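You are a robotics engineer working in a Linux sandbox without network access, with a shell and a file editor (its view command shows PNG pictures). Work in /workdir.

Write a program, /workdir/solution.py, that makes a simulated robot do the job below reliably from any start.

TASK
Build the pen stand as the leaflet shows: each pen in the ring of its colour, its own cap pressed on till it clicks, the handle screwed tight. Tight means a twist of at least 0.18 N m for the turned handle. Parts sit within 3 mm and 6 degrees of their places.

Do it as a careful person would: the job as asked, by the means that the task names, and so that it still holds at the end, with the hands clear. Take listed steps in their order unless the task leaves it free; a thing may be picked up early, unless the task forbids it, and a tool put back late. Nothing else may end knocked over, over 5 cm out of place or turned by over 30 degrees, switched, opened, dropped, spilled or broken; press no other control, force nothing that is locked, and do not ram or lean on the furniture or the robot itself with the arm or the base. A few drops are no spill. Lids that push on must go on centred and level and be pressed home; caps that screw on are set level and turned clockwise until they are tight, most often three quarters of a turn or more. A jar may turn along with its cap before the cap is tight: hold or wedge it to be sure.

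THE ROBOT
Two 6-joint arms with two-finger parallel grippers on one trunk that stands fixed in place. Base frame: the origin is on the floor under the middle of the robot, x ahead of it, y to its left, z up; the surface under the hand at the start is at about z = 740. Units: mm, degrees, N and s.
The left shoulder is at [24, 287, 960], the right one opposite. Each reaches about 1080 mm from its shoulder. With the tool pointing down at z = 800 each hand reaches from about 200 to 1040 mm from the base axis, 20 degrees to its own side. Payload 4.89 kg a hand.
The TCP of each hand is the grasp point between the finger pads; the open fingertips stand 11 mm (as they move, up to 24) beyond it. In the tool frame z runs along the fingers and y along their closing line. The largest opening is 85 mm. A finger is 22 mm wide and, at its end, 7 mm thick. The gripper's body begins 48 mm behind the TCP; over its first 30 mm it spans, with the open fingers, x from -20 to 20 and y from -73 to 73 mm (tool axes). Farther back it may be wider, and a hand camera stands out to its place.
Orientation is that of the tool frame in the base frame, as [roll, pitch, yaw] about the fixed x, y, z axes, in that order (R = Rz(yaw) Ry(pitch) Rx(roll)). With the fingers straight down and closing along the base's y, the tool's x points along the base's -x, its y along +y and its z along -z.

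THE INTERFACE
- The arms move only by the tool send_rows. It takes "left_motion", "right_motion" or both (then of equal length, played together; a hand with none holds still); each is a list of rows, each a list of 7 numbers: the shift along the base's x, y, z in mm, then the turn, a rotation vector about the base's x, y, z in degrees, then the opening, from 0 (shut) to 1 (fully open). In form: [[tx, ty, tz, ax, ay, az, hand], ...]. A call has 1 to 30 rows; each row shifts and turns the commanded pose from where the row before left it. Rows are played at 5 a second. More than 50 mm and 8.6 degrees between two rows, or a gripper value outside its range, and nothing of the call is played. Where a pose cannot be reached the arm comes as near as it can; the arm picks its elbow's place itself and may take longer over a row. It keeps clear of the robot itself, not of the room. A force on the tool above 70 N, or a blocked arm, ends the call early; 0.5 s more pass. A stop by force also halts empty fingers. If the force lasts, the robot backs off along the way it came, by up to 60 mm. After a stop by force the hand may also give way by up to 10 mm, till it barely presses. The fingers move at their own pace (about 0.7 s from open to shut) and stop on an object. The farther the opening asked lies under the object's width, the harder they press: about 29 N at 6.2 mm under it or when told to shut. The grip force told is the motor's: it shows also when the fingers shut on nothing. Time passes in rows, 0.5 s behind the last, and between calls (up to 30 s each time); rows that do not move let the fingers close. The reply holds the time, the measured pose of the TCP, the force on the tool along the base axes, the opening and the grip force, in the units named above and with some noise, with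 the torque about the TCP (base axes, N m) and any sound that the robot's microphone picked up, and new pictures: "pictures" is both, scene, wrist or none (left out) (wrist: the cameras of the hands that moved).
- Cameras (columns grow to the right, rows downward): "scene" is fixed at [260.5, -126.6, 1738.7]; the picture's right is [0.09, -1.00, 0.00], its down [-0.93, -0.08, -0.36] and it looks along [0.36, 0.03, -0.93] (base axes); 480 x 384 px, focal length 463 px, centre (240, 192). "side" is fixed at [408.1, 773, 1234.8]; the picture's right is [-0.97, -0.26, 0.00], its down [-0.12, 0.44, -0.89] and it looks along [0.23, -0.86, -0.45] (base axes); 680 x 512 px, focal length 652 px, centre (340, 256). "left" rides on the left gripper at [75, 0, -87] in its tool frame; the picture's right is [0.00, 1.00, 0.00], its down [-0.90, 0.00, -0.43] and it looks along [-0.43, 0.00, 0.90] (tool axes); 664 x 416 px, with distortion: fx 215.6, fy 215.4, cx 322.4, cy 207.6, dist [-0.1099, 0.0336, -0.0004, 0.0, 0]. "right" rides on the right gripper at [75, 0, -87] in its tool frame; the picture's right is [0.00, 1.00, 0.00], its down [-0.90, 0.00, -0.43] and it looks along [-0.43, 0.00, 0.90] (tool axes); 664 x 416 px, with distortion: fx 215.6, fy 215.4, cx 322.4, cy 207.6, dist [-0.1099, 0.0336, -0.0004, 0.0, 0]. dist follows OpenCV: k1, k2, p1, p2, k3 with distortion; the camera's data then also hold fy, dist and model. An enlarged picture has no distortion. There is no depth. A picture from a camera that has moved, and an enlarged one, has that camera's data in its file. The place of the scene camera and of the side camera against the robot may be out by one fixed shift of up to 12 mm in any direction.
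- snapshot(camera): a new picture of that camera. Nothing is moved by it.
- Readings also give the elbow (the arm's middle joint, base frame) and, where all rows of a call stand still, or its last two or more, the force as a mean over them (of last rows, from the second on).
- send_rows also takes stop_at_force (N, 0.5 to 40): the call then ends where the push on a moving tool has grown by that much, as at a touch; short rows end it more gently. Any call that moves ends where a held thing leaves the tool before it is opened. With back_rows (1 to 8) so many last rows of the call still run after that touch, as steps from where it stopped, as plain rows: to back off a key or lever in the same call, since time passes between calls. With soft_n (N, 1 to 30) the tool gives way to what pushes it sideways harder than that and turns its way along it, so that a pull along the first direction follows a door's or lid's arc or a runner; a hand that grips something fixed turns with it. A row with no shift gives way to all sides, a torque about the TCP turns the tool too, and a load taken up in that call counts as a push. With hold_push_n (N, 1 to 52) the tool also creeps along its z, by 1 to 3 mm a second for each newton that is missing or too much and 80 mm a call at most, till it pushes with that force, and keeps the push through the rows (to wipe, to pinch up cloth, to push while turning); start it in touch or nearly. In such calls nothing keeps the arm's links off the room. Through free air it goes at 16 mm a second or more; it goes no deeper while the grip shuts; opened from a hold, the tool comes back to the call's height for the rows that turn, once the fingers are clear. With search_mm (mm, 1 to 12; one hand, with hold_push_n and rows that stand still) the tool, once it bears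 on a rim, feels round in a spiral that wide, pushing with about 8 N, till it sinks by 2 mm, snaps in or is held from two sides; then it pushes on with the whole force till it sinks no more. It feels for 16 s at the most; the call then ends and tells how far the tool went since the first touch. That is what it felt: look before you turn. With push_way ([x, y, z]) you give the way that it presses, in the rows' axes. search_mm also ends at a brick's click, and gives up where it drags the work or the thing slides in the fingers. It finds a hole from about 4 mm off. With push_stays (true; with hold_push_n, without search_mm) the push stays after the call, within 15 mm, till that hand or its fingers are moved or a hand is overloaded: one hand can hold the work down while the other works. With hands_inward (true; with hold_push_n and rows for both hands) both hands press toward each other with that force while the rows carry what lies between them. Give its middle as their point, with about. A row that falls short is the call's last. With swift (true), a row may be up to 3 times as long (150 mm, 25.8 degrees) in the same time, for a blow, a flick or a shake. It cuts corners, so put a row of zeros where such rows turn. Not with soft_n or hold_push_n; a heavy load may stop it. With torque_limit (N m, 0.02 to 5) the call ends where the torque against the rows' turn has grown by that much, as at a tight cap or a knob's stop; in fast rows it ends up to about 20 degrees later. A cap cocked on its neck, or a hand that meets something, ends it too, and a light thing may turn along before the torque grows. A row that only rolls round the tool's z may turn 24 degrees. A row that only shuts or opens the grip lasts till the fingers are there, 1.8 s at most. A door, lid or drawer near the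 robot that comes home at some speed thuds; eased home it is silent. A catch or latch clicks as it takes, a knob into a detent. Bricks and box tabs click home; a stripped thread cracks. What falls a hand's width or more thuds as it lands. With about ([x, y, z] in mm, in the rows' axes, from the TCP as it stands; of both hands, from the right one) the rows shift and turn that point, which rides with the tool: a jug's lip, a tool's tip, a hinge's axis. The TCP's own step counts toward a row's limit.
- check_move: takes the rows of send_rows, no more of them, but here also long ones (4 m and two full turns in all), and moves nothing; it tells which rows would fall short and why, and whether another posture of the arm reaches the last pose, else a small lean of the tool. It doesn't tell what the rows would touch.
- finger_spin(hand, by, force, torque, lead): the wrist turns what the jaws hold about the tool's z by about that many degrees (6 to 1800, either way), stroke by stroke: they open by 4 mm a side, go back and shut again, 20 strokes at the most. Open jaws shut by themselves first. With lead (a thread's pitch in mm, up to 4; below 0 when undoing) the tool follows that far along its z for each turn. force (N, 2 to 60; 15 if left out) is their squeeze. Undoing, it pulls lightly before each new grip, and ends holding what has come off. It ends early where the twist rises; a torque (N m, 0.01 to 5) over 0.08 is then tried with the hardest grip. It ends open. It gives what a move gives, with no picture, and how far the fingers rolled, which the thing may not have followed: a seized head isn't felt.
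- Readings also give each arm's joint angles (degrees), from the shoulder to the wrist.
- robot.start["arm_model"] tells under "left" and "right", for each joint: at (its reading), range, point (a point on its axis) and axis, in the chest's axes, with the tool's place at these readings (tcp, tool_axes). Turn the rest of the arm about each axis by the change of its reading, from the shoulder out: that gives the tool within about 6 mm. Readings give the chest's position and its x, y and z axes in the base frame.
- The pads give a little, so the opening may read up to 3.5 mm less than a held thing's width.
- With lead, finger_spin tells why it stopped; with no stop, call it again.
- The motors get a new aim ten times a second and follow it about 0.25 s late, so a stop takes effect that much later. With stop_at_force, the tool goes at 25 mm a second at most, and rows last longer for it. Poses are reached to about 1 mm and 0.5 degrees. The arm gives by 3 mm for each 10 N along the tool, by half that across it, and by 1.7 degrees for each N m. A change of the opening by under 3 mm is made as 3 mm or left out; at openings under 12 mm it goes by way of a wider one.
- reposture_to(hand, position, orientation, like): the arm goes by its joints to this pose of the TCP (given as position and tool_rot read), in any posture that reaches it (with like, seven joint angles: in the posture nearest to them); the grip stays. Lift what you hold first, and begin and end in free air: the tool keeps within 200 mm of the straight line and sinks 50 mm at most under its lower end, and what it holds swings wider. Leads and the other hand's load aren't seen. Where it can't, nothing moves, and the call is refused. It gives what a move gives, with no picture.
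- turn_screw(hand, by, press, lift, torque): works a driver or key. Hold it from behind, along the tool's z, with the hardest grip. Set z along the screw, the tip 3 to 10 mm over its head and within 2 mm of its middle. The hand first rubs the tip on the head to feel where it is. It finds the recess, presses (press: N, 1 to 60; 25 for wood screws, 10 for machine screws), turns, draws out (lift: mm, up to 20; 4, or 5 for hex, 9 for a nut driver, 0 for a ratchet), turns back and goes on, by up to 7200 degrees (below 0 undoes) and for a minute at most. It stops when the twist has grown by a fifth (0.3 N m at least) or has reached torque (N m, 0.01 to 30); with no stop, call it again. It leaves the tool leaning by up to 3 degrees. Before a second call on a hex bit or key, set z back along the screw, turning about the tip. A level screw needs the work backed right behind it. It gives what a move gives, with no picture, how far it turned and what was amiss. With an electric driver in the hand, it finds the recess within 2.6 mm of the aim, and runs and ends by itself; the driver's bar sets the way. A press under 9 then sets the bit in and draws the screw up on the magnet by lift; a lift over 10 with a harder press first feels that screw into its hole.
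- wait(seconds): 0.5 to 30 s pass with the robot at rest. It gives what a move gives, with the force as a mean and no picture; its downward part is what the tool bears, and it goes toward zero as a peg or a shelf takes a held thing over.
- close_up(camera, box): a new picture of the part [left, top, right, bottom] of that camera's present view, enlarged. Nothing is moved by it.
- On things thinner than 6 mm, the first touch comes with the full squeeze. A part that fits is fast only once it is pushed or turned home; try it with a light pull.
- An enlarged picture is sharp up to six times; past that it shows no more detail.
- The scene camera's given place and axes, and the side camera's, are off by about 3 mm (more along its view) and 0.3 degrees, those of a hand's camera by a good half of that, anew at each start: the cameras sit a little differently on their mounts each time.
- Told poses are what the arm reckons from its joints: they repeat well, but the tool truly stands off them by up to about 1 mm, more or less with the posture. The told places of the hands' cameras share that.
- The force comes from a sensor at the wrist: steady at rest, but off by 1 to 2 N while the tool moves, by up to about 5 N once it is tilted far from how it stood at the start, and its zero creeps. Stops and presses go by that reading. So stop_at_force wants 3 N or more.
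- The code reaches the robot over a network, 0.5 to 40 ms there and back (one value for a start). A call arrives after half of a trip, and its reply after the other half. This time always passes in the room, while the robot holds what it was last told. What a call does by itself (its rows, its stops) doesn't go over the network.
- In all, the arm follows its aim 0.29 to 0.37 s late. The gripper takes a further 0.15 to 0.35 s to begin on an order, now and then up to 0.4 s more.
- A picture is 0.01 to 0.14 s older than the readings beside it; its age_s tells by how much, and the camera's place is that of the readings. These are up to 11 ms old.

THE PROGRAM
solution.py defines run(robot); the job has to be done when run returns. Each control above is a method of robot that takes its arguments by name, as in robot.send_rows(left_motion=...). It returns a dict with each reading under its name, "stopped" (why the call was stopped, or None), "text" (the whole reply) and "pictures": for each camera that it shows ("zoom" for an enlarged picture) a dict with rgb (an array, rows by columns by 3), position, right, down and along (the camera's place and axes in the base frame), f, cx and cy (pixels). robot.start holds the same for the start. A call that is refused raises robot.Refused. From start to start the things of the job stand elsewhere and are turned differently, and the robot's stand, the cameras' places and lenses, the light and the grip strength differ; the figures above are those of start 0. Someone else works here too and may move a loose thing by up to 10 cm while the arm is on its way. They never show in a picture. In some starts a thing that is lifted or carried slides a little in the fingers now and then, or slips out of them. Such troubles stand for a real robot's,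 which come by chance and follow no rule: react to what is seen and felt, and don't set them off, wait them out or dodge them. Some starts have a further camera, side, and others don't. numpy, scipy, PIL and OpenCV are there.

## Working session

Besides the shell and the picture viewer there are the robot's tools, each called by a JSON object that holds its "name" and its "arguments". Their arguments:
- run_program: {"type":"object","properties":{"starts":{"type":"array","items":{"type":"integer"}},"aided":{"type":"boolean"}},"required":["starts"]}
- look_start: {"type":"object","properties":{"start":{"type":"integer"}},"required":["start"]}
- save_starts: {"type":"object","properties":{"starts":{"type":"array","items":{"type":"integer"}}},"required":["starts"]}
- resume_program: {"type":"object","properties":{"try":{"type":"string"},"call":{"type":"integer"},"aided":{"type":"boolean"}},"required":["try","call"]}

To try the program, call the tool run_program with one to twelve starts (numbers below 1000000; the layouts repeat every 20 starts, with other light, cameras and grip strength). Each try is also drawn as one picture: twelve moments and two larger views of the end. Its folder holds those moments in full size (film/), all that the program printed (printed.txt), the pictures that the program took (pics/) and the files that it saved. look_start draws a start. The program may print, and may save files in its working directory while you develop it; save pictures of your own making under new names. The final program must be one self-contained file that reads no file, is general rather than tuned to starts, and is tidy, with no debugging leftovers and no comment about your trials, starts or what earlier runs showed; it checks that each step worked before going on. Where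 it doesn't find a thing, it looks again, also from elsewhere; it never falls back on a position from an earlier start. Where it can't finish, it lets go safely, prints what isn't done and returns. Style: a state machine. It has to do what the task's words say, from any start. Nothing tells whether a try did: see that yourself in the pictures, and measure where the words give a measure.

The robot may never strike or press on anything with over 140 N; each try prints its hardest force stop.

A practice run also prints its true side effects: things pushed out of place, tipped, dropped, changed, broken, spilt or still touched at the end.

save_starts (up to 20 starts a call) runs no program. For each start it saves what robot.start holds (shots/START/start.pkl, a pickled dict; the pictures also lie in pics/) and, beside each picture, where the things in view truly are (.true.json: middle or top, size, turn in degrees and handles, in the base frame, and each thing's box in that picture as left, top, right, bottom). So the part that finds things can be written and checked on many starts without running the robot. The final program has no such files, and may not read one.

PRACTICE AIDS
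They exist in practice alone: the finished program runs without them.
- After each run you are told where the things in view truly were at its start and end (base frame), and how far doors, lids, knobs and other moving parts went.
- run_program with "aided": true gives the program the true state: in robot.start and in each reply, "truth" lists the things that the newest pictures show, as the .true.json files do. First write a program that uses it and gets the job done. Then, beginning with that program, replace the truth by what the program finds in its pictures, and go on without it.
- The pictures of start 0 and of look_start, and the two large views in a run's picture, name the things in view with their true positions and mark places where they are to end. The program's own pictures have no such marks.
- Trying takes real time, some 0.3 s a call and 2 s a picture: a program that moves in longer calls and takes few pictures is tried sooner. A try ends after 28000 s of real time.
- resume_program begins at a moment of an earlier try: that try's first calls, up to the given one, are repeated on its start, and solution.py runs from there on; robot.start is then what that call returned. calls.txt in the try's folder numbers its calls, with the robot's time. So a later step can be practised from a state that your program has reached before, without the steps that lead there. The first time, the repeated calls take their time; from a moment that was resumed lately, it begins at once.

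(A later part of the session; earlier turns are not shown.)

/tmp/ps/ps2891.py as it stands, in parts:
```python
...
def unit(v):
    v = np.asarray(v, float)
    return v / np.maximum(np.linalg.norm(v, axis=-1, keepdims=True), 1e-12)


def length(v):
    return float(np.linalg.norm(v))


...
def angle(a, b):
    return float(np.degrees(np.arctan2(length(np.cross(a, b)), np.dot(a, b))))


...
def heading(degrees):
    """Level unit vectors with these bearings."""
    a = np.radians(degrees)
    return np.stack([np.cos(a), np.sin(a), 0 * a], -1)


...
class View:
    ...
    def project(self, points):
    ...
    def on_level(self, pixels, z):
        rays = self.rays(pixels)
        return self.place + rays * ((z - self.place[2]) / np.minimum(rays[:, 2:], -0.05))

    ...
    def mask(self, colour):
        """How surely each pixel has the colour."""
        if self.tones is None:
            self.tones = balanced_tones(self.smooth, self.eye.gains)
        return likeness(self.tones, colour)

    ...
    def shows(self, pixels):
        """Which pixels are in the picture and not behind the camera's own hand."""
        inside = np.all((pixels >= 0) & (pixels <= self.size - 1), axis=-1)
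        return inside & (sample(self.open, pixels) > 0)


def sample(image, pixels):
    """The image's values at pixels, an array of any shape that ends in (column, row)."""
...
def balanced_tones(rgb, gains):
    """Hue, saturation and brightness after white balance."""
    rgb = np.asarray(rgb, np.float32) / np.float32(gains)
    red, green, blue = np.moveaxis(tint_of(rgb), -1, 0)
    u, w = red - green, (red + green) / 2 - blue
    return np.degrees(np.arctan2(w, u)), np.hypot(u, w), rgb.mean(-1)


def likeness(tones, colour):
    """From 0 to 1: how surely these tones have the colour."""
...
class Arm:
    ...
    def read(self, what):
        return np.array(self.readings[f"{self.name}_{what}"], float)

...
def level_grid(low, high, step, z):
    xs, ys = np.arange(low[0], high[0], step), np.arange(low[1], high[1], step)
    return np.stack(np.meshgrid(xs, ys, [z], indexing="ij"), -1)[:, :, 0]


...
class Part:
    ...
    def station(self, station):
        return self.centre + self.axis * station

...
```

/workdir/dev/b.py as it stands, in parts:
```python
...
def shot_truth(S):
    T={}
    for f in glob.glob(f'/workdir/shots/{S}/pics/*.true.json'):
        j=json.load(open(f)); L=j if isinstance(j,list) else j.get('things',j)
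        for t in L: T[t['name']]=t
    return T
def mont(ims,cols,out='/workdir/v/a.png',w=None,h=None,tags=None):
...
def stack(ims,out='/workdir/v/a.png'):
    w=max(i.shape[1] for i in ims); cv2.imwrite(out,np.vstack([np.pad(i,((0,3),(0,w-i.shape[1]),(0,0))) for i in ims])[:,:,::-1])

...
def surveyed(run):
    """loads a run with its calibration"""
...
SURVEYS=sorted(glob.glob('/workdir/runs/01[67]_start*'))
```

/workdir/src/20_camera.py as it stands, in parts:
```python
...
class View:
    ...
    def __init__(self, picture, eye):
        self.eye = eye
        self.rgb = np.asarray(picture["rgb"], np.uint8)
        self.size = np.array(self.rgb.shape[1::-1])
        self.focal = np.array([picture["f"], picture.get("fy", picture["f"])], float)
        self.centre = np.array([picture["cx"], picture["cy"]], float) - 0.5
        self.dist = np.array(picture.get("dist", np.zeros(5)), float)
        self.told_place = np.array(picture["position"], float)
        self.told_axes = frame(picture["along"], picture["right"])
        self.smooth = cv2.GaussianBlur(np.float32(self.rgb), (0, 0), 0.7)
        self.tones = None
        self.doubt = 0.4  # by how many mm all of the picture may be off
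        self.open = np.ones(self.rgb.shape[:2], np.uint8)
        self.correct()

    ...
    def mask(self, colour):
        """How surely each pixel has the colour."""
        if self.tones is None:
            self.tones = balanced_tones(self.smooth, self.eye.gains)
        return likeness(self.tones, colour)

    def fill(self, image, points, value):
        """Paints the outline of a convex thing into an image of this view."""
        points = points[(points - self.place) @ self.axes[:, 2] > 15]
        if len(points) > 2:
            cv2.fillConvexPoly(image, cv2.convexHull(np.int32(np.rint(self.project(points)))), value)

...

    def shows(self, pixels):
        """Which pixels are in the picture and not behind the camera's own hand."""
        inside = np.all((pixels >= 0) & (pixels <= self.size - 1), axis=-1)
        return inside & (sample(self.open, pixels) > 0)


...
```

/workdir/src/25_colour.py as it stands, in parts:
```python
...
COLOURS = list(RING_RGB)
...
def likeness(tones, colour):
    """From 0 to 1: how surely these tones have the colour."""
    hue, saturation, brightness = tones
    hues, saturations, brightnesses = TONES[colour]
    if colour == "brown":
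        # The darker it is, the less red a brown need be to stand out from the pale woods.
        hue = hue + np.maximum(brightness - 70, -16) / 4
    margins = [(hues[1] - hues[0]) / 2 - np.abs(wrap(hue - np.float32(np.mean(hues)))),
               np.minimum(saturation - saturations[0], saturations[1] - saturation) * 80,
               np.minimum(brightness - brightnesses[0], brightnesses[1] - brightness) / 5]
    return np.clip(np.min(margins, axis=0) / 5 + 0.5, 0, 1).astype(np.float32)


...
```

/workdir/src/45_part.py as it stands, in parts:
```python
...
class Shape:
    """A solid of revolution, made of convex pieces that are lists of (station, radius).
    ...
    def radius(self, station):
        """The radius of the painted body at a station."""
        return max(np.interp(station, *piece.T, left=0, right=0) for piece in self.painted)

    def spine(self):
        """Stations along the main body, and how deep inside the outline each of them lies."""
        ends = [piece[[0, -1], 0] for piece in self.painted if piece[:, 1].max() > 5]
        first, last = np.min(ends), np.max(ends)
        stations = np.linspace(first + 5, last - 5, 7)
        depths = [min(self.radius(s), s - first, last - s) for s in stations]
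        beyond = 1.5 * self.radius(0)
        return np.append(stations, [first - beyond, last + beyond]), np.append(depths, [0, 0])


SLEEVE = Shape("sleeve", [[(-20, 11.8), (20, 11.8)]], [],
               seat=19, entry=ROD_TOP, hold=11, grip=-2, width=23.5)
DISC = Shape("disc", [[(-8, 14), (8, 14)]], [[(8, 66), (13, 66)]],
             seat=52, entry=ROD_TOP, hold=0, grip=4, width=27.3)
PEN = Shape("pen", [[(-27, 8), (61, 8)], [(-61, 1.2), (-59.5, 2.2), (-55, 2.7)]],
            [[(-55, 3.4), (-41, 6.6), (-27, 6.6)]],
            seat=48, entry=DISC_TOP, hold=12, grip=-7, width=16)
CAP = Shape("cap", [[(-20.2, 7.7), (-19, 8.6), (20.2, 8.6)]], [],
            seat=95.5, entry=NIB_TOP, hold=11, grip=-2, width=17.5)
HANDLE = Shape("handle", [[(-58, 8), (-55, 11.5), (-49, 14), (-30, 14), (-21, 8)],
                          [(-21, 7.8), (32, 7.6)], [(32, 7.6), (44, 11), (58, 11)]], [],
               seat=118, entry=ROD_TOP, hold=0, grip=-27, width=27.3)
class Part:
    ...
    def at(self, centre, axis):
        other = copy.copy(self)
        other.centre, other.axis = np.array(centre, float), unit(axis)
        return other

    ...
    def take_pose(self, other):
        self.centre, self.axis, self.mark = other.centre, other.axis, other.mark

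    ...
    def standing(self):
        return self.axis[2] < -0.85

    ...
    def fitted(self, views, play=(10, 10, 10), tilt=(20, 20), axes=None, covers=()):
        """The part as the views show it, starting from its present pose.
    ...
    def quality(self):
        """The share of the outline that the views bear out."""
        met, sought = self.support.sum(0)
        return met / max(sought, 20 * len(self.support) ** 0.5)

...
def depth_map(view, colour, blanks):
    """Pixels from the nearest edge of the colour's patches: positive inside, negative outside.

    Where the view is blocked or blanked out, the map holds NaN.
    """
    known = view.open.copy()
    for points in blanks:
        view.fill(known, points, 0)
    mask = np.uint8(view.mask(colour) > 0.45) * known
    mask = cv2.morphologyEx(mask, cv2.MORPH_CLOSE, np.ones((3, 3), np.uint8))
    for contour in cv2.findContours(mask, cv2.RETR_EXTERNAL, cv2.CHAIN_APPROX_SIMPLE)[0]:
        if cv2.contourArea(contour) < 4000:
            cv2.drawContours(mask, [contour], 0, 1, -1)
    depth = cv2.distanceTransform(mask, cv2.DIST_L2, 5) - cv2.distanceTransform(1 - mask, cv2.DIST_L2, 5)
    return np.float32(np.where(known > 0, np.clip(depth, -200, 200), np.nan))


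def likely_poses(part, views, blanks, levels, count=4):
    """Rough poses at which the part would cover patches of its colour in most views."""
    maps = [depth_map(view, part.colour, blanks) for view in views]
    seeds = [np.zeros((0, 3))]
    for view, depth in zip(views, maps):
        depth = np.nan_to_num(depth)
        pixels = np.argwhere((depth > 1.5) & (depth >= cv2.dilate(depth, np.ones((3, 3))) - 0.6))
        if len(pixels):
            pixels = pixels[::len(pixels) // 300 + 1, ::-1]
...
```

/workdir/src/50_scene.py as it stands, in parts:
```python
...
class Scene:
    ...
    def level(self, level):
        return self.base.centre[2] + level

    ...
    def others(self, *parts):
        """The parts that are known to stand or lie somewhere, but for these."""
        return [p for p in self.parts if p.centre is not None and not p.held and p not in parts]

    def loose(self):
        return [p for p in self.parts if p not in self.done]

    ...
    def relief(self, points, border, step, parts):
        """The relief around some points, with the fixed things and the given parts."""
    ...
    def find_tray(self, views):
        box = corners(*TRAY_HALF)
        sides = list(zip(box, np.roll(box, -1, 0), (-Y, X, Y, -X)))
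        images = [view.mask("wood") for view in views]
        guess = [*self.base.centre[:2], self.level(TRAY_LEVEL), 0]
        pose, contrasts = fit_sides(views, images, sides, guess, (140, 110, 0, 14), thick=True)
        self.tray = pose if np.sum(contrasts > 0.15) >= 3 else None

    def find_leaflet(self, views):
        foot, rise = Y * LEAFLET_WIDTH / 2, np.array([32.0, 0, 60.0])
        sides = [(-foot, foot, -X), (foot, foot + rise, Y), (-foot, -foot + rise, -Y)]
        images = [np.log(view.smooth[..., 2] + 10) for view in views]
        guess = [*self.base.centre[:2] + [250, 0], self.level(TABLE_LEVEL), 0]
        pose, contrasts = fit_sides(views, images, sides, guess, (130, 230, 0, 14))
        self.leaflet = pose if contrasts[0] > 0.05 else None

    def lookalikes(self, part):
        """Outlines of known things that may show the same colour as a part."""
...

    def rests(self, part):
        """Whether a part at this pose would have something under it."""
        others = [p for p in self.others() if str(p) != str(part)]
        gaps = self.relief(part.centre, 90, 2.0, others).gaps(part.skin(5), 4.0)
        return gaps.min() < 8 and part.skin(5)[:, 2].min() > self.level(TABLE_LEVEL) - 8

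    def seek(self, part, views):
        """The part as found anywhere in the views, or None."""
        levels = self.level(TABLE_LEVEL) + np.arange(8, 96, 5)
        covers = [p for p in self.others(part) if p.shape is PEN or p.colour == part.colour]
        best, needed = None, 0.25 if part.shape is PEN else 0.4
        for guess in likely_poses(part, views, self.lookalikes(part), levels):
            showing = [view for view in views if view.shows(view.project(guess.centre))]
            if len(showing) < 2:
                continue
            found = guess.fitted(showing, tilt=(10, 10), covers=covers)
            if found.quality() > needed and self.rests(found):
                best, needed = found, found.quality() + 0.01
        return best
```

View /workdir/v/a.png

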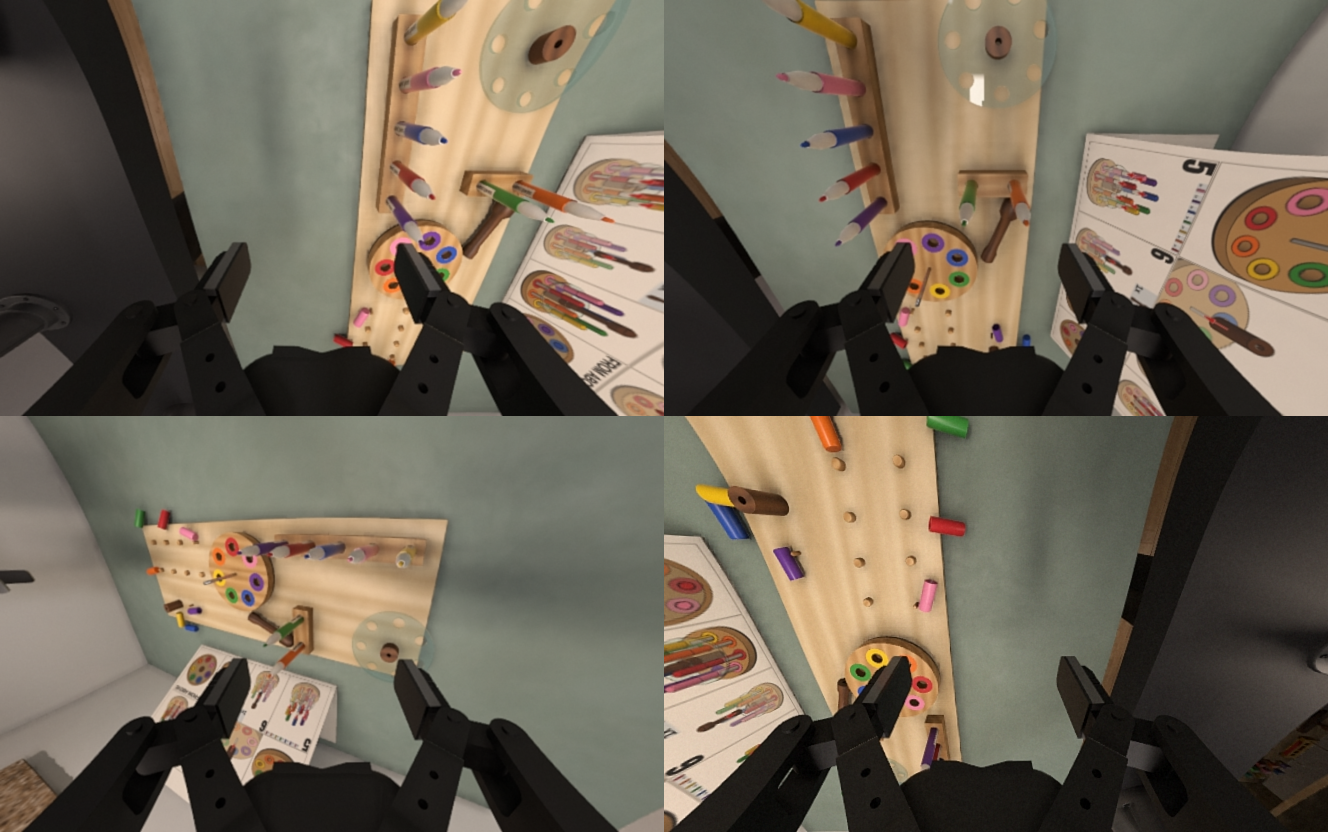

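```bash
cd /workdir; python - <<'E'
p='src/45_part.py'; s=open(p).read()
a=s.index('def likely_poses')
s=s[:a]+'''def likely_poses(part, views, blanks, levels, ways):
    """Rough poses at which the part would cover patches of its colour, the likeliest first.

    Each comes with its match, from 0 to 1, and with the views that show it best.
    """
    maps = [depth_map(view, part.colour, blanks) for view in views]
    seeds = [np.zeros((0, 3))]
    for view, depth in zip(views, maps):
        depth = np.nan_to_num(depth)
        pixels = np.argwhere((depth > 1.5) & (depth >= cv2.dilate(depth, np.ones((3, 3))) - 0.6))
        if len(pixels):
            pixels = pixels[::len(pixels) // 300 + 1, ::-1]
            seeds += list(view.on_level(pixels, levels[:, None, None]))
    seeds = np.vstack(seeds)
    seeds = seeds[np.unique(np.rint(seeds / 3) @ [1e6, 1e3, 1], return_index=True)[1]]

    def matches(middles, offsets, depths):
        """For each view: how well the points lie as deep in the colour as they should."""
        fits, weights = [], []
        for view, depth in zip(views, maps):
            scale = view.scale(middles)
            gap = sample(depth, view.project(middles + offsets)) / scale - depths
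            gap = np.where(depths > 0, np.maximum(-gap, 0.7 * gap), np.maximum(gap, 0))
            weight = np.minimum(scale, 1.0) * np.isfinite(gap)
            fit = 1 - np.minimum(np.nan_to_num(gap) / 9, 1) - (depths == 0)
            fits.append(np.sum(weight * fit, -1))
            weights.append(np.sum(weight * (depths > 0), -1))
        return np.array(fits), np.sum(fits, 0) / (np.sum(weights, 0) + 0.8 * np.sum(depths > 0))

    _, match = matches(seeds[:, None], 0, np.array([part.shape.radius(0)]))
    chosen = []
    while len(chosen) < 180 and len(match) and match.max() > 0.15:
        near = np.flatnonzero(np.linalg.norm(seeds - seeds[np.argmax(match)], axis=1) < 22)
        chosen += [i for i in near[np.argsort(-match[near])[:30]] if match[i] > 0.15]
        match[near] = 0
    if not chosen:
        return
    seeds = seeds[chosen]
    stations, depths = part.shape.spine()
    fits, match = matches(seeds[:, None, None], ways[:, None] * stations[:, None], depths)
    while match.max() > 0.2:
        seed, way = np.unravel_index(np.argmax(match), match.shape)
        order = np.argsort(-fits[:, seed, way])[:4]
        yield (match[seed, way], part.at(seeds[seed], ways[way]),
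               [views[i] for i in order if fits[i, seed, way] > 0.5])
        near = np.linalg.norm(seeds - seeds[seed], axis=1) < 12
        match[np.ix_(near, ways @ ways[way] > 0.75)] = 0
'''
old=s[s.index('    def spine(self):'):s.index('SLEEVE = Shape')]
new='''    def spine(self):
        """Stations along the part, and how deep inside its painted outline each of them lies."""
        ends = np.array([piece[[0, -1], 0] for piece in self.painted if piece[:, 1].max() > 5])
        first, last = ends.min(), ends.max()
        stations = list(np.linspace(first + 5, last - 5, 7))
        depths = [min(self.radius(s), s - first, last - s) for s in stations]
        if first > self.top:
            stations, depths = [self.top + 4, *stations[:-1]], [2, *depths[:-1]]
        beyond = 1.5 * self.radius(0)
        return np.append(stations, [first - beyond, last + beyond]), np.append(depths, [0, 0])


'''
s=s.replace(old,new)
open(p,'w').write(s)

p='src/50_scene.py'; s=open(p).read()
a=s.index('    def seek(self')
s=s[:a]+'''    def covers(self, part):
        """The things that may hide a part, or be mistaken for its edge."""
        return [p for p in self.others(part) if length(p.centre - part.centre) < 170
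                and (p.standing() or p.colour == part.colour)]

    def seek(self, part, views, upright):
        """Looks for the part anywhere in the views. Tells whether it was found."""
        ways = [-UP]
        if not upright:
            ways += [UP] + [unit(heading(float(b)) + UP * rise) for b in range(0, 360, 10)
                            for rise in (0.0, 0.35, -0.35)]
        lowest = part.shape.foot if upright else 8
        levels = self.level(TABLE_LEVEL) + np.arange(lowest, lowest + 90, 5)
        guesses = likely_poses(part, views, self.lookalikes(part), levels, np.array(ways))
        best, score = None, 0.13
        for match, guess, showing in itertools.islice(guesses, 6):
            if match < score:
                break
            if len(showing) > 1:
                found = guess.fitted(showing, tilt=(10, 10), covers=self.covers(part, guess))
                if match * found.quality() > score and self.rests(part, found):
                    best, score = found, match * found.quality()
        if best is not None:
            part.take_pose(best)
            part.score = score
        return best is not None

    def update(self, views):
        """Finds all that is not yet built in, from the start. Gives the parts that it missed."""
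        if self.tray is None:
            self.find_tray(views)
        if self.leaflet is None:
            self.find_leaflet(views)
        for part in self.loose():
            part.centre = None
        for shape, upright in ((PEN, True), (CAP, False), (PEN, False), (HANDLE, False),
                               (DISC, True), (SLEEVE, False)):
            for part in self.loose():
                if part.shape is shape and part.centre is None:
                    self.seek(part, views, upright)
        return [part for part in self.parts if part.centre is None]
'''
s=s.replace('''    def covers(self, part):
        """The things that may hide a part, or be mistaken for its edge."""
        return [p for p in self.others(part) if length(p.centre - part.centre) < 170''','''    def covers(self, part, there):
        """The things that may hide a part that is there, or be mistaken for its edge."""
        return [p for p in self.others(part) if length(p.centre - there.centre) < 170''')
old=s[s.index('    def rests(self'):s.index('    def covers(self')]
new='''    def rests(self, part, there):
        """Whether a part that is there would have something under it."""
        skin = there.skin(5)
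        gaps = self.relief(there.centre, 90, 2.0, self.others(part)).gaps(skin, 4.0)
        return gaps.min() < 8 and skin[:, 2].min() > self.level(TABLE_LEVEL) - 12

'''
s=s.replace(old,new)
open(p,'w').write(s)
E
cat > dev/t.py <<'E'
from b import *
import time
for run in (sys.argv[1:] or SURVEYS):
    L,sc,S,st=surveyed(run); T=shot_truth(S%20); base=sc.base
    vs=[e['v'] for e in L if e['tag']=='survey'][:10]; t=time.time(); miss=sc.update(vs); t=time.time()-t
    f=lambda p:None if p is None else np.round(p-[*base.centre,0],1)
    print(S,'tray',f(sc.tray),'leaflet',f(sc.leaflet),'%.1f'%t,'missing',*miss)
    tp={str(p):p for p in map(true_part,T.values())}; o=[]
    for p in sc.parts:
        if p.centre is None: continue
        q=tp.get(str(p))
        if q is None: o.append(f'{p} {p.centre-base.centre} {p.axis} s{p.score:.2f}'); continue
        a=angle(p.axis,q.axis); a=min(a,180-a) if p.shape in(CAP,SLEEVE) else a
        if length(p.centre-q.centre)>3.5 or a>7 or p.score<.25: o.append(f'{p} {p.centre-q.centre} {a:.0f} s{p.score:.2f}')
    print('   ',' | '.join(o))
E
cd dev; python t.py
```

```text
1 tray [ 29.7  -0.9 -25.    0. ] leaflet [231.6  10.5 -36.    1.4] 12.4 missing sleeve disc green pen blue pen purple pen pink pen
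    red pen [-0.9  -0.12  1.19] 1 s0.19 | yellow pen [0.19 0.02 0.86] 0 s0.19 | red cap [-2.09  0.8   4.01] 13 s0.65 | handle [ 132.99 -259.52  -16.26] [ 0.82  0.57 -0.1 ] s0.56
14 tray [ 29.8   0.  -25.    0.2] leaflet [222.  117.3 -36.   -1.8] 11.6 missing disc blue pen
    red pen [-0.26 -0.21  1.64] 0 s0.22 | orange pen [-0.39 -0.39  0.59] 0 s0.25 | yellow pen [ 0.51 -0.35  3.1 ] 0 s0.23 | green pen [-0.31 -0.64  0.52] 0 s0.17 | purple pen [-1.06 -0.21 -0.47] 1 s0.19 | pink pen [0.41 0.12 0.85] 0 s0.16 | handle [ 149.84 -299.29  -16.02] [ 0.76 -0.63 -0.16] s0.66
12 tray [ 30.7   0.  -25.    0. ] leaflet [199.3  73.6 -36.   -0.9] 13.6 missing blue pen
    sleeve [256.63 -67.31 -13.83] 84 s0.49 | red pen [ 0.08 -0.2   1.27] 0 s0.20 | orange pen [ 0.48 -0.67  1.46] 0 s0.22 | yellow pen [ 1.37 -0.08  1.44] 0 s0.22 | green pen [ 0.53 -0.9   1.5 ] 0 s0.17 | purple pen [ 0.24 -0.04 -0.61] 1 s0.21 | pink pen [ 1.72 -0.22  0.71] 1 s0.19 | pink cap [4.08 0.3  3.53] 5 s0.35 | handle [ -83.66 -223.43   31.62] [-0.04  0.05 -1.  ] s0.14
16 tray [ 30.6  -0.8 -25.   -0.2] leaflet [226.3 -18.4 -36.   -2.3] 14.6 missing disc blue pen pink pen
    red pen [ 0.85 -0.52  1.69] 0 s0.21 | yellow pen [-0.43 -0.66 -0.33] 0 s0.24 | green pen [0.87 0.05 1.71] 1 s0.17 | purple pen [ 0.39 -0.64  0.97] 1 s0.17 | handle [  55.59 -175.89  -14.37] [-0.42  0.91 -0.02] s0.52
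3 tray [ 29.8  -0.8 -25.    0. ] leaflet None 12.1 missing disc blue pen purple pen pink pen green cap
    red pen [ 0.09 -0.25  2.2 ] 1 s0.15 | yellow pen [ 0.26 -0.18  0.67] 0 s0.21 | green pen [-171.71 -461.97   -3.12] 12 s0.15 | handle [108.96  63.28 -11.25] [-0.35 -0.94 -0.01] s0.45
33 tray [ 30.6   0.  -25.   -0.2] leaflet [210.7 -60.4 -36.   -0.3] 13.2 missing disc green pen blue pen purple pen pink pen
    sleeve [ 88.34 468.56 -16.35] 4 s0.37 | red pen [-1.16 -0.21  1.96] 1 s0.18 | yellow pen [-0.67  0.32  1.58] 0 s0.20 | handle [  52.96 -142.64  -13.74] [-0.87 -0.5   0.  ] s0.28
6 tray [ 30.7   0.  -25.    0. ] leaflet [180.8  -7.8 -36.   -2.6] 15.3 missing blue pen
    disc [ 1.45 -0.16  1.3 ] 17 s0.66 | red pen [-0.17  0.02  1.85] 0 s0.22 | orange pen [ 0.84 -0.34  1.18] 0 s0.24 | yellow pen [0.72 0.41 2.14] 0 s0.24 | green pen [ 0.91 -0.41  1.57] 1 s0.18 | purple pen [0.28 0.17 0.33] 1 s0.18 | pink pen [-0.3   0.67  1.53] 1 s0.14 | handle [ 113.27 -287.72  -12.21] [-0.96 -0.29 -0.03] s0.58
7 tray [ 29.8   0.  -25.    0.2] leaflet [175.7  41.2 -36.    0.1] 12.7 missing blue pen pink pen
    red pen [ 0.36 -0.17  1.83] 0 s0.22 | orange pen [-0.12  0.08  1.11] 1 s0.24 | yellow pen [ 0.93 -0.29  2.37] 0 s0.21 | green pen [ 0.01 -0.17  2.48] 1 s0.13 | purple pen [-0.5  -0.5   1.33] 2 s0.19 | handle [  15.32 -337.75  -17.22] [ 0.5  -0.85 -0.19] s0.62
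```

```bash
cd /workdir/dev; cat > t2.py <<'E'
from b import *
ims=[]
for run in ('017_start3','017_start33'):
    L,sc,S,st=surveyed(run); T=shot_truth(S%20); tp={str(p):p for p in map(true_part,T.values())}
    vs=[e['v'] for e in L if e['tag']=='survey']
    for n in ('blue pen','pink pen','disc'):
        p=tp[n]
        for v in vs[5:9]:
            u=v.project(p.centre+UP*(10 if n!='disc' else 0)); r=46 if n!='disc' else 30
            crop=lambda im:cv2.getRectSubPix(im,(2*r,2*r),tuple(map(float,u)))
            ims+= [crop(v.rgb),crop(np.uint8(255*v.mask(p.colour)))]
        if n!='disc':
            print(run,n,[np.round(balanced_tones(sample(v.smooth,v.project(p.station(-10)[None])),v.eye.gains),2).ravel().tolist() for v in vs[5:9]])
        print(n,p.fitted(vs[5:9]).support.tolist())
mont(ims,8,w=160)
E
python t2.py | sed 's/\(\.[0-9][0-9]\)[0-9]*/\1/g'
```

```text
017_start3 blue pen [[-89.47, 0.10, 81.62], [-100.33, 0.18, 53.88], [41.18, 0.05, 95.88], [-81.41, 0.10, 53.88]]
blue pen [[3, 35], [9, 30], [0, 16], [1, 35]]
017_start3 pink pen [[24.88, 0.18, 115.58], [25.60, 0.27, 98.86], [24.62, 0.25, 76.79], [40.79, 0.15, 102.02]]
pink pen [[3, 22], [23, 53], [6, 30], [0, 30]]
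disc [[32, 47], [50, 51], [53, 53], [55, 55]]
017_start33 blue pen [[-90.91, 0.11, 75.40], [-99.98, 0.20, 59.36], [-3.32, 0.03, 86.12], [-86.79, 0.12, 56.72]]
blue pen [[3, 31], [22, 39], [0, 17], [3, 40]]
017_start33 pink pen [[18.45, 0.18, 115.51], [22.57, 0.27, 104.51], [23.29, 0.25, 92.87], [29.43, 0.18, 101.55]]
pink pen [[6, 23], [38, 54], [17, 28], [0, 32]]
disc [[47, 48], [45, 51], [53, 53], [54, 54]]
```

View /workdir/v/a.png

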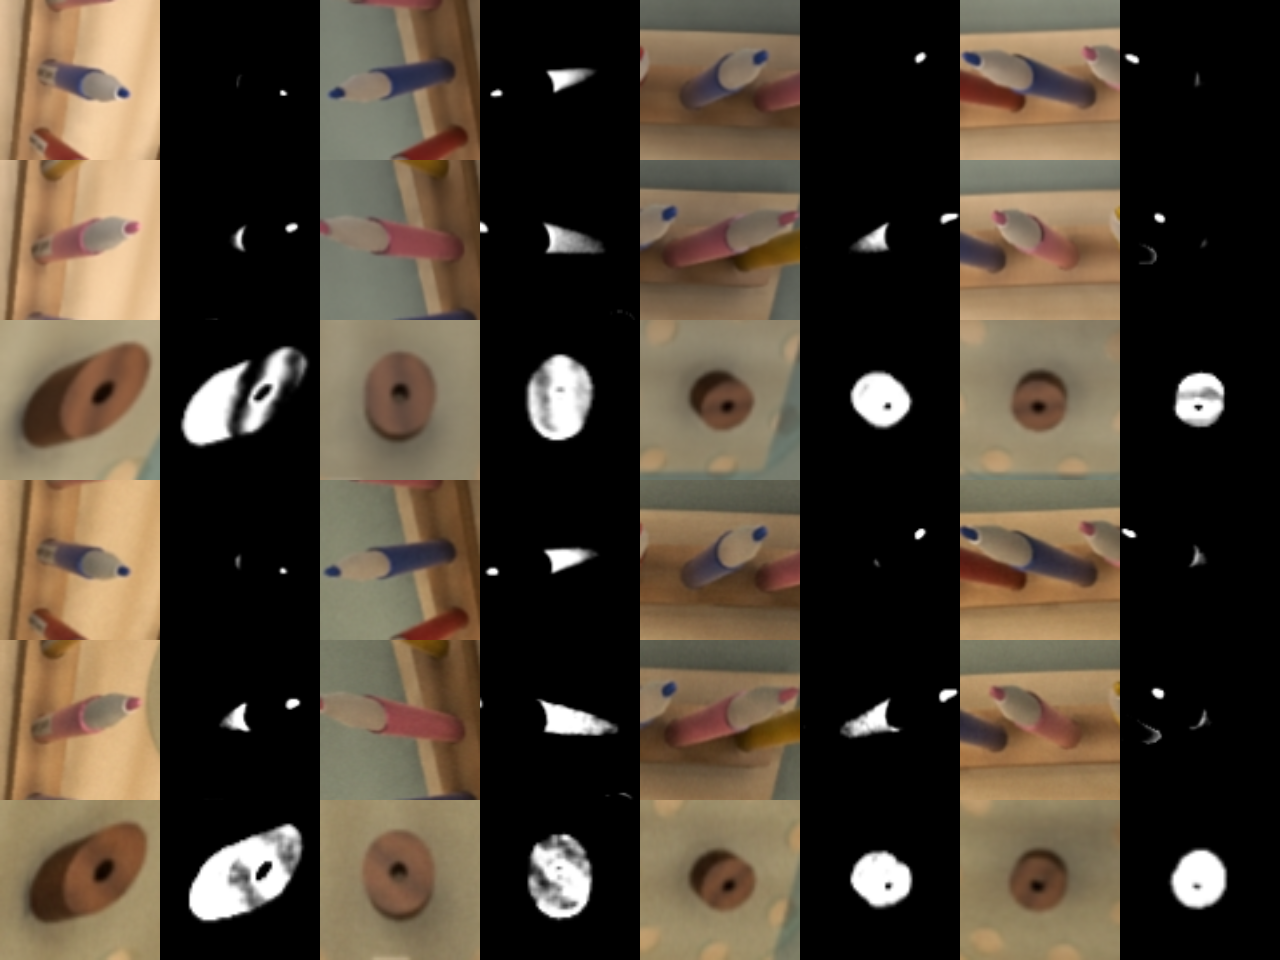

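```bash
cd /workdir; python - <<'E'
p='src/45_part.py'; s=open(p).read()
s+='''

def nib_rays(view, colour, z):
    """Rays to the patches of a colour that would have the size of a nib at a level."""
    mask = np.uint8(view.mask(colour) > 0.5) * view.open
    _, _, stats, middles = cv2.connectedComponentsWithStats(mask)
    stats, middles = stats[1:], middles[1:]
    if not len(middles):
        return np.zeros((0, 3))
    areas = stats[:, cv2.CC_STAT_AREA] / view.scale(view.on_level(middles, z)) ** 2
    solid = sample(view.mask(colour), middles) > 0.7
    return view.rays(middles)[(areas > 6) & (areas < 70) & solid]


def find_nib(views, colour, low, high, least):
    """The middle of a nib between two corners, if at least so many views agree on one."""
    rays = [nib_rays(view, colour, (low[2] + high[2]) / 2) for view in views]
    places = np.vstack([np.tile(view.place, (len(r), 1)) for view, r in zip(views, rays)])
    numbers, rays = np.repeat(np.arange(len(views)), [len(r) for r in rays]), np.vstack(rays)
    squares = np.eye(3) - rays[:, :, None] * rays[:, None]
    feet = np.einsum("nij,nj->ni", squares, places)
    first, second = np.nonzero(np.triu((rays @ rays.T < 0.95) & (numbers[:, None] != numbers)))
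    points = np.linalg.solve(squares[first] + squares[second],
                             (feet[first] + feet[second])[..., None])[..., 0]
    points = points[np.all((points > low) & (points < high), axis=1)]
    misses = np.linalg.norm(np.einsum("nij,pj->pni", squares, points) - feet, axis=-1)
    if not len(points):
        return None
    met = misses[np.argmax(np.sum(np.maximum(1 - (misses / 2.5) ** 2, 0), axis=1))] < 2.5
    if len(set(numbers[met])) < least:
        return None
    return np.linalg.solve(squares[met].sum(0), feet[met].sum(0))
'''
s=s.replace('''    for contour in cv2.findContours(mask, cv2.RETR_EXTERNAL, cv2.CHAIN_APPROX_SIMPLE)[0]:
        if cv2.contourArea(contour) < 4000:''','''    for contour in cv2.findContours(mask, cv2.RETR_EXTERNAL, cv2.CHAIN_APPROX_SIMPLE)[0]:
        if colour == "brown" and cv2.contourArea(contour) < 4000:''')
s=s.replace('''        if first > self.top:
            stations, depths = [self.top + 4, *stations[:-1]], [2, *depths[:-1]]
''','')
s=s.replace('''CAP = Shape("cap"''','''NIB = -57.5
CAP = Shape("cap"''')
open(p,'w').write(s)
p='src/50_scene.py'; s=open(p).read()
old=s[s.index('        for shape, upright in ((PEN, True)'):]
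new='''        low, high = self.base.centre + [[-350, -550, 70], [350, 550, 125]]
        for part in self.loose():
            if part.shape is PEN:
                nib = find_nib(views, part.colour, low, high, 3)
                if nib is not None:
                    part.centre, part.axis = nib + UP * NIB, -UP
                    part.score = 1
        for shape in (CAP, PEN, HANDLE, DISC, SLEEVE):
            for part in self.loose():
                if part.shape is shape and part.centre is None:
                    self.seek(part, views)
        return [part for part in self.parts if part.centre is None]
'''
s=s.replace(old,new)
s=s.replace("def seek(self, part, views, upright):","def seek(self, part, views):").replace("        if not upright:\n            ways +=","        if part.shape is not DISC:\n            ways +=")
s=s.replace('''        lowest = part.shape.foot if upright else 8
        levels = self.level(TABLE_LEVEL) + np.arange(lowest, lowest + 90, 5)''','''        levels = self.level(TABLE_LEVEL) + np.arange(8, 98, 5)
        tilt = (1, 1) if part.shape is DISC else (10, 10)''').replace("tilt=(10, 10), covers=self.covers(part, guess)","tilt=tilt, covers=self.covers(part, guess)")
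open(p,'w').write(s)
E
cd dev; python t.py; cat > t2.py <<'E'
from b import *
for run in SURVEYS:
    L,sc,S,st=surveyed(run); T=shot_truth(S%20); tp={str(p):p for p in map(true_part,T.values())}
    vs=[e['v'] for e in L if e['tag']=='survey']; o=[]
    d=tp['disc']
    for P in (d.station(-8)+9*heading(np.arange(0,360,20)), sc.base.centre+30*heading(np.arange(0,360,20)), sc.base.centre+[[20,y,-25] for y in range(170,220,3)]):
        V=np.vstack([np.stack(balanced_tones(sample(v.smooth,v.project(P)),v.eye.gains),-1)[v.shows(v.project(P))] for v in vs[5:9]])
        o.append(' '.join('%.2f-%.2f'%tuple(c) if c[1]<1 else '%.0f-%.0f'%tuple(c) for c in np.percentile(V,(8,92),axis=0).T))
    print(S,T['clear guide disc'].get('tilt'),' | '.join(o))
print([(S,shot_truth(S)['clear guide disc'].get('tilt')) for S in range(20)])
E
python t2.py
```

```text
1 tray [ 29.7  -0.9 -25.    0. ] leaflet [231.6  10.5 -36.    1.4] 12.3 missing sleeve disc purple pen
    yellow pen [-0.    0.03 -5.79] 1 s0.19 | red cap [-2.09  0.8   4.01] 13 s0.65 | handle [ 132.99 -259.52  -16.26] [ 0.82  0.57 -0.1 ] s0.56
14 tray [ 29.8   0.  -25.    0.2] leaflet [222.  117.3 -36.   -1.8] 11.4 missing disc
    yellow pen [ 0.42 -0.18 -1.01] 1 s0.23 | purple pen [-1.07 -0.2  -0.47] 1 s0.16 | handle [ 149.84 -299.29  -16.02] [ 0.76 -0.63 -0.16] s0.66
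12 tray [ 30.7   0.  -25.    0. ] leaflet [199.3  73.6 -36.   -0.9] 14.2 missing
    sleeve [256.63 -67.31 -13.83] 84 s0.49 | orange pen [ 0.48 -0.73  2.99] 0 s0.20 | yellow pen [ 1.3  -0.09  2.01] 1 s0.20 | purple pen [ 0.25 -0.05 -0.63] 1 s0.18 | pink cap [4.08 0.3  3.53] 5 s0.35 | handle [ -83.66 -223.43   31.62] [-0.04  0.05 -1.  ] s0.14
16 tray [ 30.6  -0.8 -25.   -0.2] leaflet [226.3 -18.4 -36.   -2.3] 14.6 missing disc
    orange pen [ 0.85 -0.43 -0.36] 0 s0.22 | yellow pen [-0.46 -0.74  0.55] 0 s0.21 | purple pen [ 0.48 -0.79  0.92] 1 s0.15 | handle [  55.59 -175.89  -14.37] [-0.42  0.91 -0.02] s0.52
3 tray [ 29.8  -0.8 -25.    0. ] leaflet None 12.2 missing disc green pen purple pen
    yellow pen [ 0.12 -0.27 -0.8 ] 1 s0.19 | handle [108.92  63.21 -11.18] [-0.35 -0.94 -0.01] s0.45
33 tray [ 30.6   0.  -25.   -0.2] leaflet [210.7 -60.4 -36.   -0.3] 15.7 missing disc green pen purple pen
    sleeve [ 88.34 468.56 -16.35] 4 s0.37 | orange pen [ 0.05 -0.85  1.24] 1 s0.22 | yellow pen [-0.89  0.41 -1.67] 1 s0.18 | handle [  52.96 -142.64  -13.74] [-0.87 -0.5   0.  ] s0.28
6 tray [ 30.7   0.  -25.    0. ] leaflet [180.8  -7.8 -36.   -2.6] 13.3 missing
    disc [ 1.16 -0.3   2.24] 11 s0.65 | yellow pen [ 0.66  0.43 -1.21] 1 s0.24 | purple pen [0.25 0.19 0.63] 1 s0.15 | handle [ 113.27 -287.72  -12.21] [-0.96 -0.29 -0.03] s0.58
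7 tray [ 29.8   0.  -25.    0.2] leaflet [175.7  41.2 -36.    0.1] 13.8 missing
    yellow pen [  0.77  -0.23 -11.48] 1 s0.21 | purple pen [-0.41 -0.12  0.65] 0 s0.16 | handle [  15.32 -337.75  -17.22] [ 0.5  -0.85 -0.19] s0.62
1 0 46-48 0.19-0.25 76-102 | 53-58 0.20-0.25 117-149 | 59-60 0.15-0.16 139-177
14 0 46-48 0.18-0.25 66-82 | 53-58 0.20-0.24 111-136 | 58-60 0.15-0.16 117-148
12 0 43-48 0.15-0.23 69-88 | 53-60 0.17-0.23 106-193 | 58-61 0.12-0.14 119-155
16 0 46-48 0.20-0.25 68-93 | 53-57 0.20-0.24 105-133 | 58-60 0.14-0.15 127-166
3 0 47-48 0.18-0.26 74-100 | 53-58 0.20-0.25 123-162 | 59-61 0.15-0.16 129-193
33 0 44-47 0.17-0.25 77-107 | 52-57 0.20-0.25 133-162 | 57-59 0.14-0.16 137-184
6 10 47-50 0.21-0.25 60-76 | 52-59 0.18-0.24 103-126 | 60-61 0.15-0.16 117-151
7 0 45-47 0.18-0.25 79-101 | 51-57 0.21-0.25 110-151 | 58-68 0.10-0.16 132-160
[(0, 0), (1, 0), (2, 0), (3, 0), (4, 0), (5, 0), (6, 10), (7, 0), (8, 0), (9, 0), (10, 0), (11, 0), (12, 0), (13, 0), (14, 0), (15, 0), (16, 0), (17, 0), (18, 0), (19, 0)]
```

```bash
cd /workdir/dev; sed -i 's/hue = hue + np.maximum(brightness - 70, -16) \/ 4/hue = hue + np.maximum(brightness - 76, -24) \/ 6/' ../src/25_colour.py; cat > t2.py <<'E'
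from b import *
L,sc,S,st=surveyed('017_start33'); T=shot_truth(S%20); tp={str(p):p for p in map(true_part,T.values())}
vs=[e['v'] for e in L if e['tag']=='survey']
for c in COLOURS:
    P=tp[c+' pen'].station(NIB); o=[]
    for v in vs:
        u=v.project(P[None])
        if not v.shows(u)[0]: continue
        R=nib_rays(v,c,P[2]); d=np.linalg.norm(np.cross(R,P-v.place),axis=1)
        n,lab,stt,_=cv2.connectedComponentsWithStats(np.uint8(v.mask(c)>.5)); k=lab[int(u[0,1]+.5),int(u[0,0]+.5)]
        o.append('%.0f/%.2f a%.0f d%.1f'%(*np.ravel(balanced_tones(sample(v.smooth,u),v.eye.gains))[:2],stt[k,4]/v.scale(P)**2 if k else 0,d.min() if len(d) else 99))
    print(c,' | '.join(o))
sc.find_tray(vs); sc.find_leaflet(vs)
p=sc.steps[1][0]
for m,g,sh in itertools.islice(likely_poses(p,vs,sc.lookalikes(p),sc.level(TABLE_LEVEL)+np.arange(8,98,5),np.array([-UP])),6):
    f=g.fitted(sh,tilt=(1,1)); print(m,g.centre-tp['disc'].centre,len(sh),f.quality(),sc.rests(p,f))
E
python t2.py
```

```text
red 45/0.13 a0 d377.1 | 32/0.49 a7 d0.4 | 31/0.46 a8 d0.9 | 29/0.53 a10 d0.6 | 30/0.37 a14 d1.6 | 33/0.34 a9 d1.4
orange 47/0.39 a11 d1.4 | 54/0.12 a0 d202.0 | 44/0.46 a19 d1.7 | 46/0.41 a5 d63.0 | 44/0.34 a4 d46.0 | 44/0.28 a0 d1.5 | 46/0.17 a0 d120.0
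yellow 74/0.11 a0 d226.7 | 68/0.40 a13 d1.0 | 69/0.38 a11 d0.9 | 68/0.23 a0 d99.2
green 140/0.25 a22 d1.7 | 115/0.06 a0 d99.0 | 130/0.22 a7 d0.7 | 123/0.23 a4 d119.6 | 129/0.24 a5 d82.9 | 106/0.17 a0 d88.0 | 104/0.10 a0 d34.5
blue 50/0.02 a0 d99.0 | -100/0.24 a4 d108.0 | -103/0.26 a11 d1.1 | -105/0.26 a9 d0.5 | -99/0.19 a7 d1.2 | -58/0.07 a0 d99.0
purple 9/0.06 a0 d122.7 | -34/0.17 a154 d123.1 | -16/0.14 a5 d232.7 | -37/0.20 a8 d0.4 | 14/0.21 a0 d99.0
pink 43/0.09 a0 d71.3 | 19/0.22 a13 d0.6 | 20/0.24 a18 d1.3 | 23/0.25 a15 d0.5 | 22/0.23 a10 d1.0 | 24/0.18 a5 d15.3
0.6701893024703401 [-0.56 -5.27  4.88] 4 1.0 True
0.637060084293761 [ 5.48  2.34 -5.12] 4 1.0 True
0.5759725913672921 [   6.79 -414.54    4.88] 4 0.5990566037735849 True
0.2117937712958259 [-12.48 401.36  39.88] 1 0.23529411764705882 False
```

```bash
cd /workdir; python - <<'E'
p='src/50_scene.py'; s=open(p).read()
old=s[s.index('        low, high = self.base.centre + [[-350'):s.index('        for shape in (CAP, PEN')]
s=s.replace(old,"        self.find_upright([p for p in self.loose() if p.shape is PEN], views)\n")
s=s.replace('''    def update(self, views):''','''    def find_upright(self, pens, views):
        """Seeks pens that stand, by the colour of their nibs and shoulders."""
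        grid = level_grid(*self.base.centre + [[-250, -420, 0], [260, 460, 0]], 2.0,
                          self.level(TRAY_LEVEL) + PEN.foot)
        points = grid[:, :, None] - UP * np.array([NIB, NIB + 1, -24, -16, -6])[:, None]
        votes = np.zeros((len(pens), *grid.shape[:2]))
        for view in views if pens else ():
            pixels = view.project(points)
            for pen, vote in zip(pens, votes):
                mask = view.mask(pen.colour) * view.without(self.lookalikes(pen))
                vote += np.sqrt(sample(mask, pixels).mean(-1))
        for pen, vote in zip(pens, votes):
            vote = cv2.GaussianBlur(vote, (0, 0), 0.7)
            pen.score = vote.max()
            i,j=np.unravel_index(np.argmax(vote), vote.shape); v2=vote.copy(); v2[max(i-15,0):i+15,max(j-15,0):j+15]=0; pen.rival=v2.max()
            if vote.max() > 1.0:
                pen.centre, pen.axis = grid.reshape(-1, 3)[np.argmax(vote)], -UP

    def update(self, views):''')
open(p,'w').write(s)
p='src/20_camera.py'; s=open(p).read()
s=s.replace('''    def shows(self, pixels):''','''    def without(self, outlines):
        """The open part of the picture, but for some convex things."""
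        image = self.open.copy()
        for points in outlines:
            self.fill(image, points, 0)
        return image

    def shows(self, pixels):''')
s=s.replace("        self.tones = None\n","        self.tones = None\n        self.masks = {}\n")
s=s.replace("        return likeness(self.tones, colour)\n","        if colour not in self.masks:\n            self.masks[colour] = likeness(self.tones, colour)\n        return self.masks[colour]\n")
open(p,'w').write(s)
p='src/45_part.py'; s=open(p).read()
s=s.replace('''    known = view.open.copy()
    for points in blanks:
        view.fill(known, points, 0)
''','''    known = view.without(blanks)
''')
open(p,'w').write(s)
E
cd dev; sed -i "s/^    print('   ',' | '.join(o))/    print('   ',' | '.join(o)); print('   ',*['%s %.1f\/%.1f'%(p.colour,p.score,p.rival) for p in sc.steps[2]])/" t.py; python t.py
```

```text
1 tray [ 29.7  -0.9 -25.    0. ] leaflet [231.6  10.5 -36.    1.4] 11.0 missing disc
    orange pen [-5.37  1.05 -0.2 ] 0 s4.59 | yellow pen [ 4.63 -3.95 -0.2 ] 0 s2.74 | pink pen [   4.63 -142.95   -0.2 ] 0 s3.18 | red cap [-2.09  0.8   4.01] 13 s0.65 | handle [ 132.82 -259.84  -16.55] [ 0.82  0.57 -0.09] s0.59
    red 3.4/1.3 orange 4.6/1.7 yellow 2.7/1.7 green 4.0/1.3 blue 2.0/1.5 purple 4.2/1.2 pink 3.2/2.4
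14 tray [ 29.8   0.  -25.    0.2] leaflet [222.  117.3 -36.   -1.8] 11.5 missing disc
    orange pen [-4.88  2.81 -0.04] 0 s4.41 | yellow pen [ 5.12 -4.19 -0.04] 0 s2.82 | handle [ 149.86 -299.31  -16.07] [ 0.76 -0.63 -0.16] s0.66
    red 3.4/1.5 orange 4.4/1.7 yellow 2.8/1.8 green 4.7/1.7 blue 2.8/1.4 purple 4.3/1.3 pink 3.4/3.1
12 tray [ 30.7   0.  -25.    0. ] leaflet [199.3  73.6 -36.   -0.9] 11.8 missing
    yellow pen [ 5.63 -4.12  0.02] 0 s2.64 | purple pen [1.63 3.88 0.02] 0 s4.33 | pink cap [4.08 0.3  3.53] 5 s0.35 | handle [ 158.23 -258.65  -17.11] [-0.41  0.91  0.1 ] s0.50
    red 3.3/1.4 orange 3.7/1.6 yellow 2.6/0.9 green 4.5/1.5 blue 2.8/1.5 purple 4.3/1.6 pink 3.5/2.2
16 tray [ 30.6  -0.8 -25.   -0.2] leaflet [226.3 -18.4 -36.   -2.3] 11.8 missing
    sleeve [  11.49 -134.01  -12.99] 88 s0.51 | disc [-157.27 -427.79   -2.5 ] 0 s0.47 | handle [  55.23 -175.9   -14.28] [-0.42  0.91 -0.03] s0.54
    red 3.2/1.5 orange 4.4/1.7 yellow 2.6/1.8 green 4.6/1.5 blue 2.7/1.3 purple 4.3/1.6 pink 3.1/2.9
3 tray [ 29.8  -0.8 -25.    0. ] leaflet None 10.0 missing
    orange pen [-4.95  1.33 -0.14] 0 s4.96 | pink pen [   5.05 -138.67   -0.14] 0 s3.10 | handle [109.87  64.93 -12.38] [-0.35 -0.94 -0.01] s0.59
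    red 3.3/2.0 orange 5.0/1.8 yellow 2.6/1.9 green 3.9/1.6 blue 1.7/1.3 purple 4.2/1.4 pink 3.1/2.6
33 tray [ 30.6   0.  -25.   -0.2] leaflet [210.7 -60.4 -36.   -0.3] 11.8 missing sleeve
    orange pen [-3.52  1.08  0.38] 0 s3.89 | handle [  52.03 -143.7   -13.41] [-0.87 -0.49 -0.08] s0.38
    red 3.1/1.2 orange 3.9/1.8 yellow 2.4/1.5 green 3.9/1.5 blue 1.8/1.4 purple 4.3/1.5 pink 3.1/3.0
6 tray [ 30.7   0.  -25.    0. ] leaflet [180.8  -7.8 -36.   -2.6] 13.8 missing
    disc [ 1.12 -0.19  2.12] 11 s0.64 | yellow pen [ 5.55 -3.54  0.36] 0 s2.68 | handle [ 113.3  -287.72  -12.24] [-0.96 -0.29 -0.03] s0.58
    red 3.2/1.9 orange 3.1/2.1 yellow 2.7/1.5 green 4.8/1.6 blue 2.7/1.7 purple 4.2/1.6 pink 3.1/2.3
7 tray [ 29.8   0.  -25.    0.2] leaflet [175.7  41.2 -36.    0.1] 13.4 missing
    orange pen [-4.25  0.97  0.67] 0 s2.65 | yellow pen [ 5.75 -4.03  0.67] 0 s2.59 | pink pen [   7.75 -139.03    0.67] 0 s3.12 | handle [  15.33 -337.75  -17.25] [ 0.5  -0.85 -0.19] s0.64
    red 3.4/1.5 orange 2.7/2.6 yellow 2.6/1.5 green 4.2/1.5 blue 2.3/1.2 purple 4.2/1.7 pink 3.1/3.1
```

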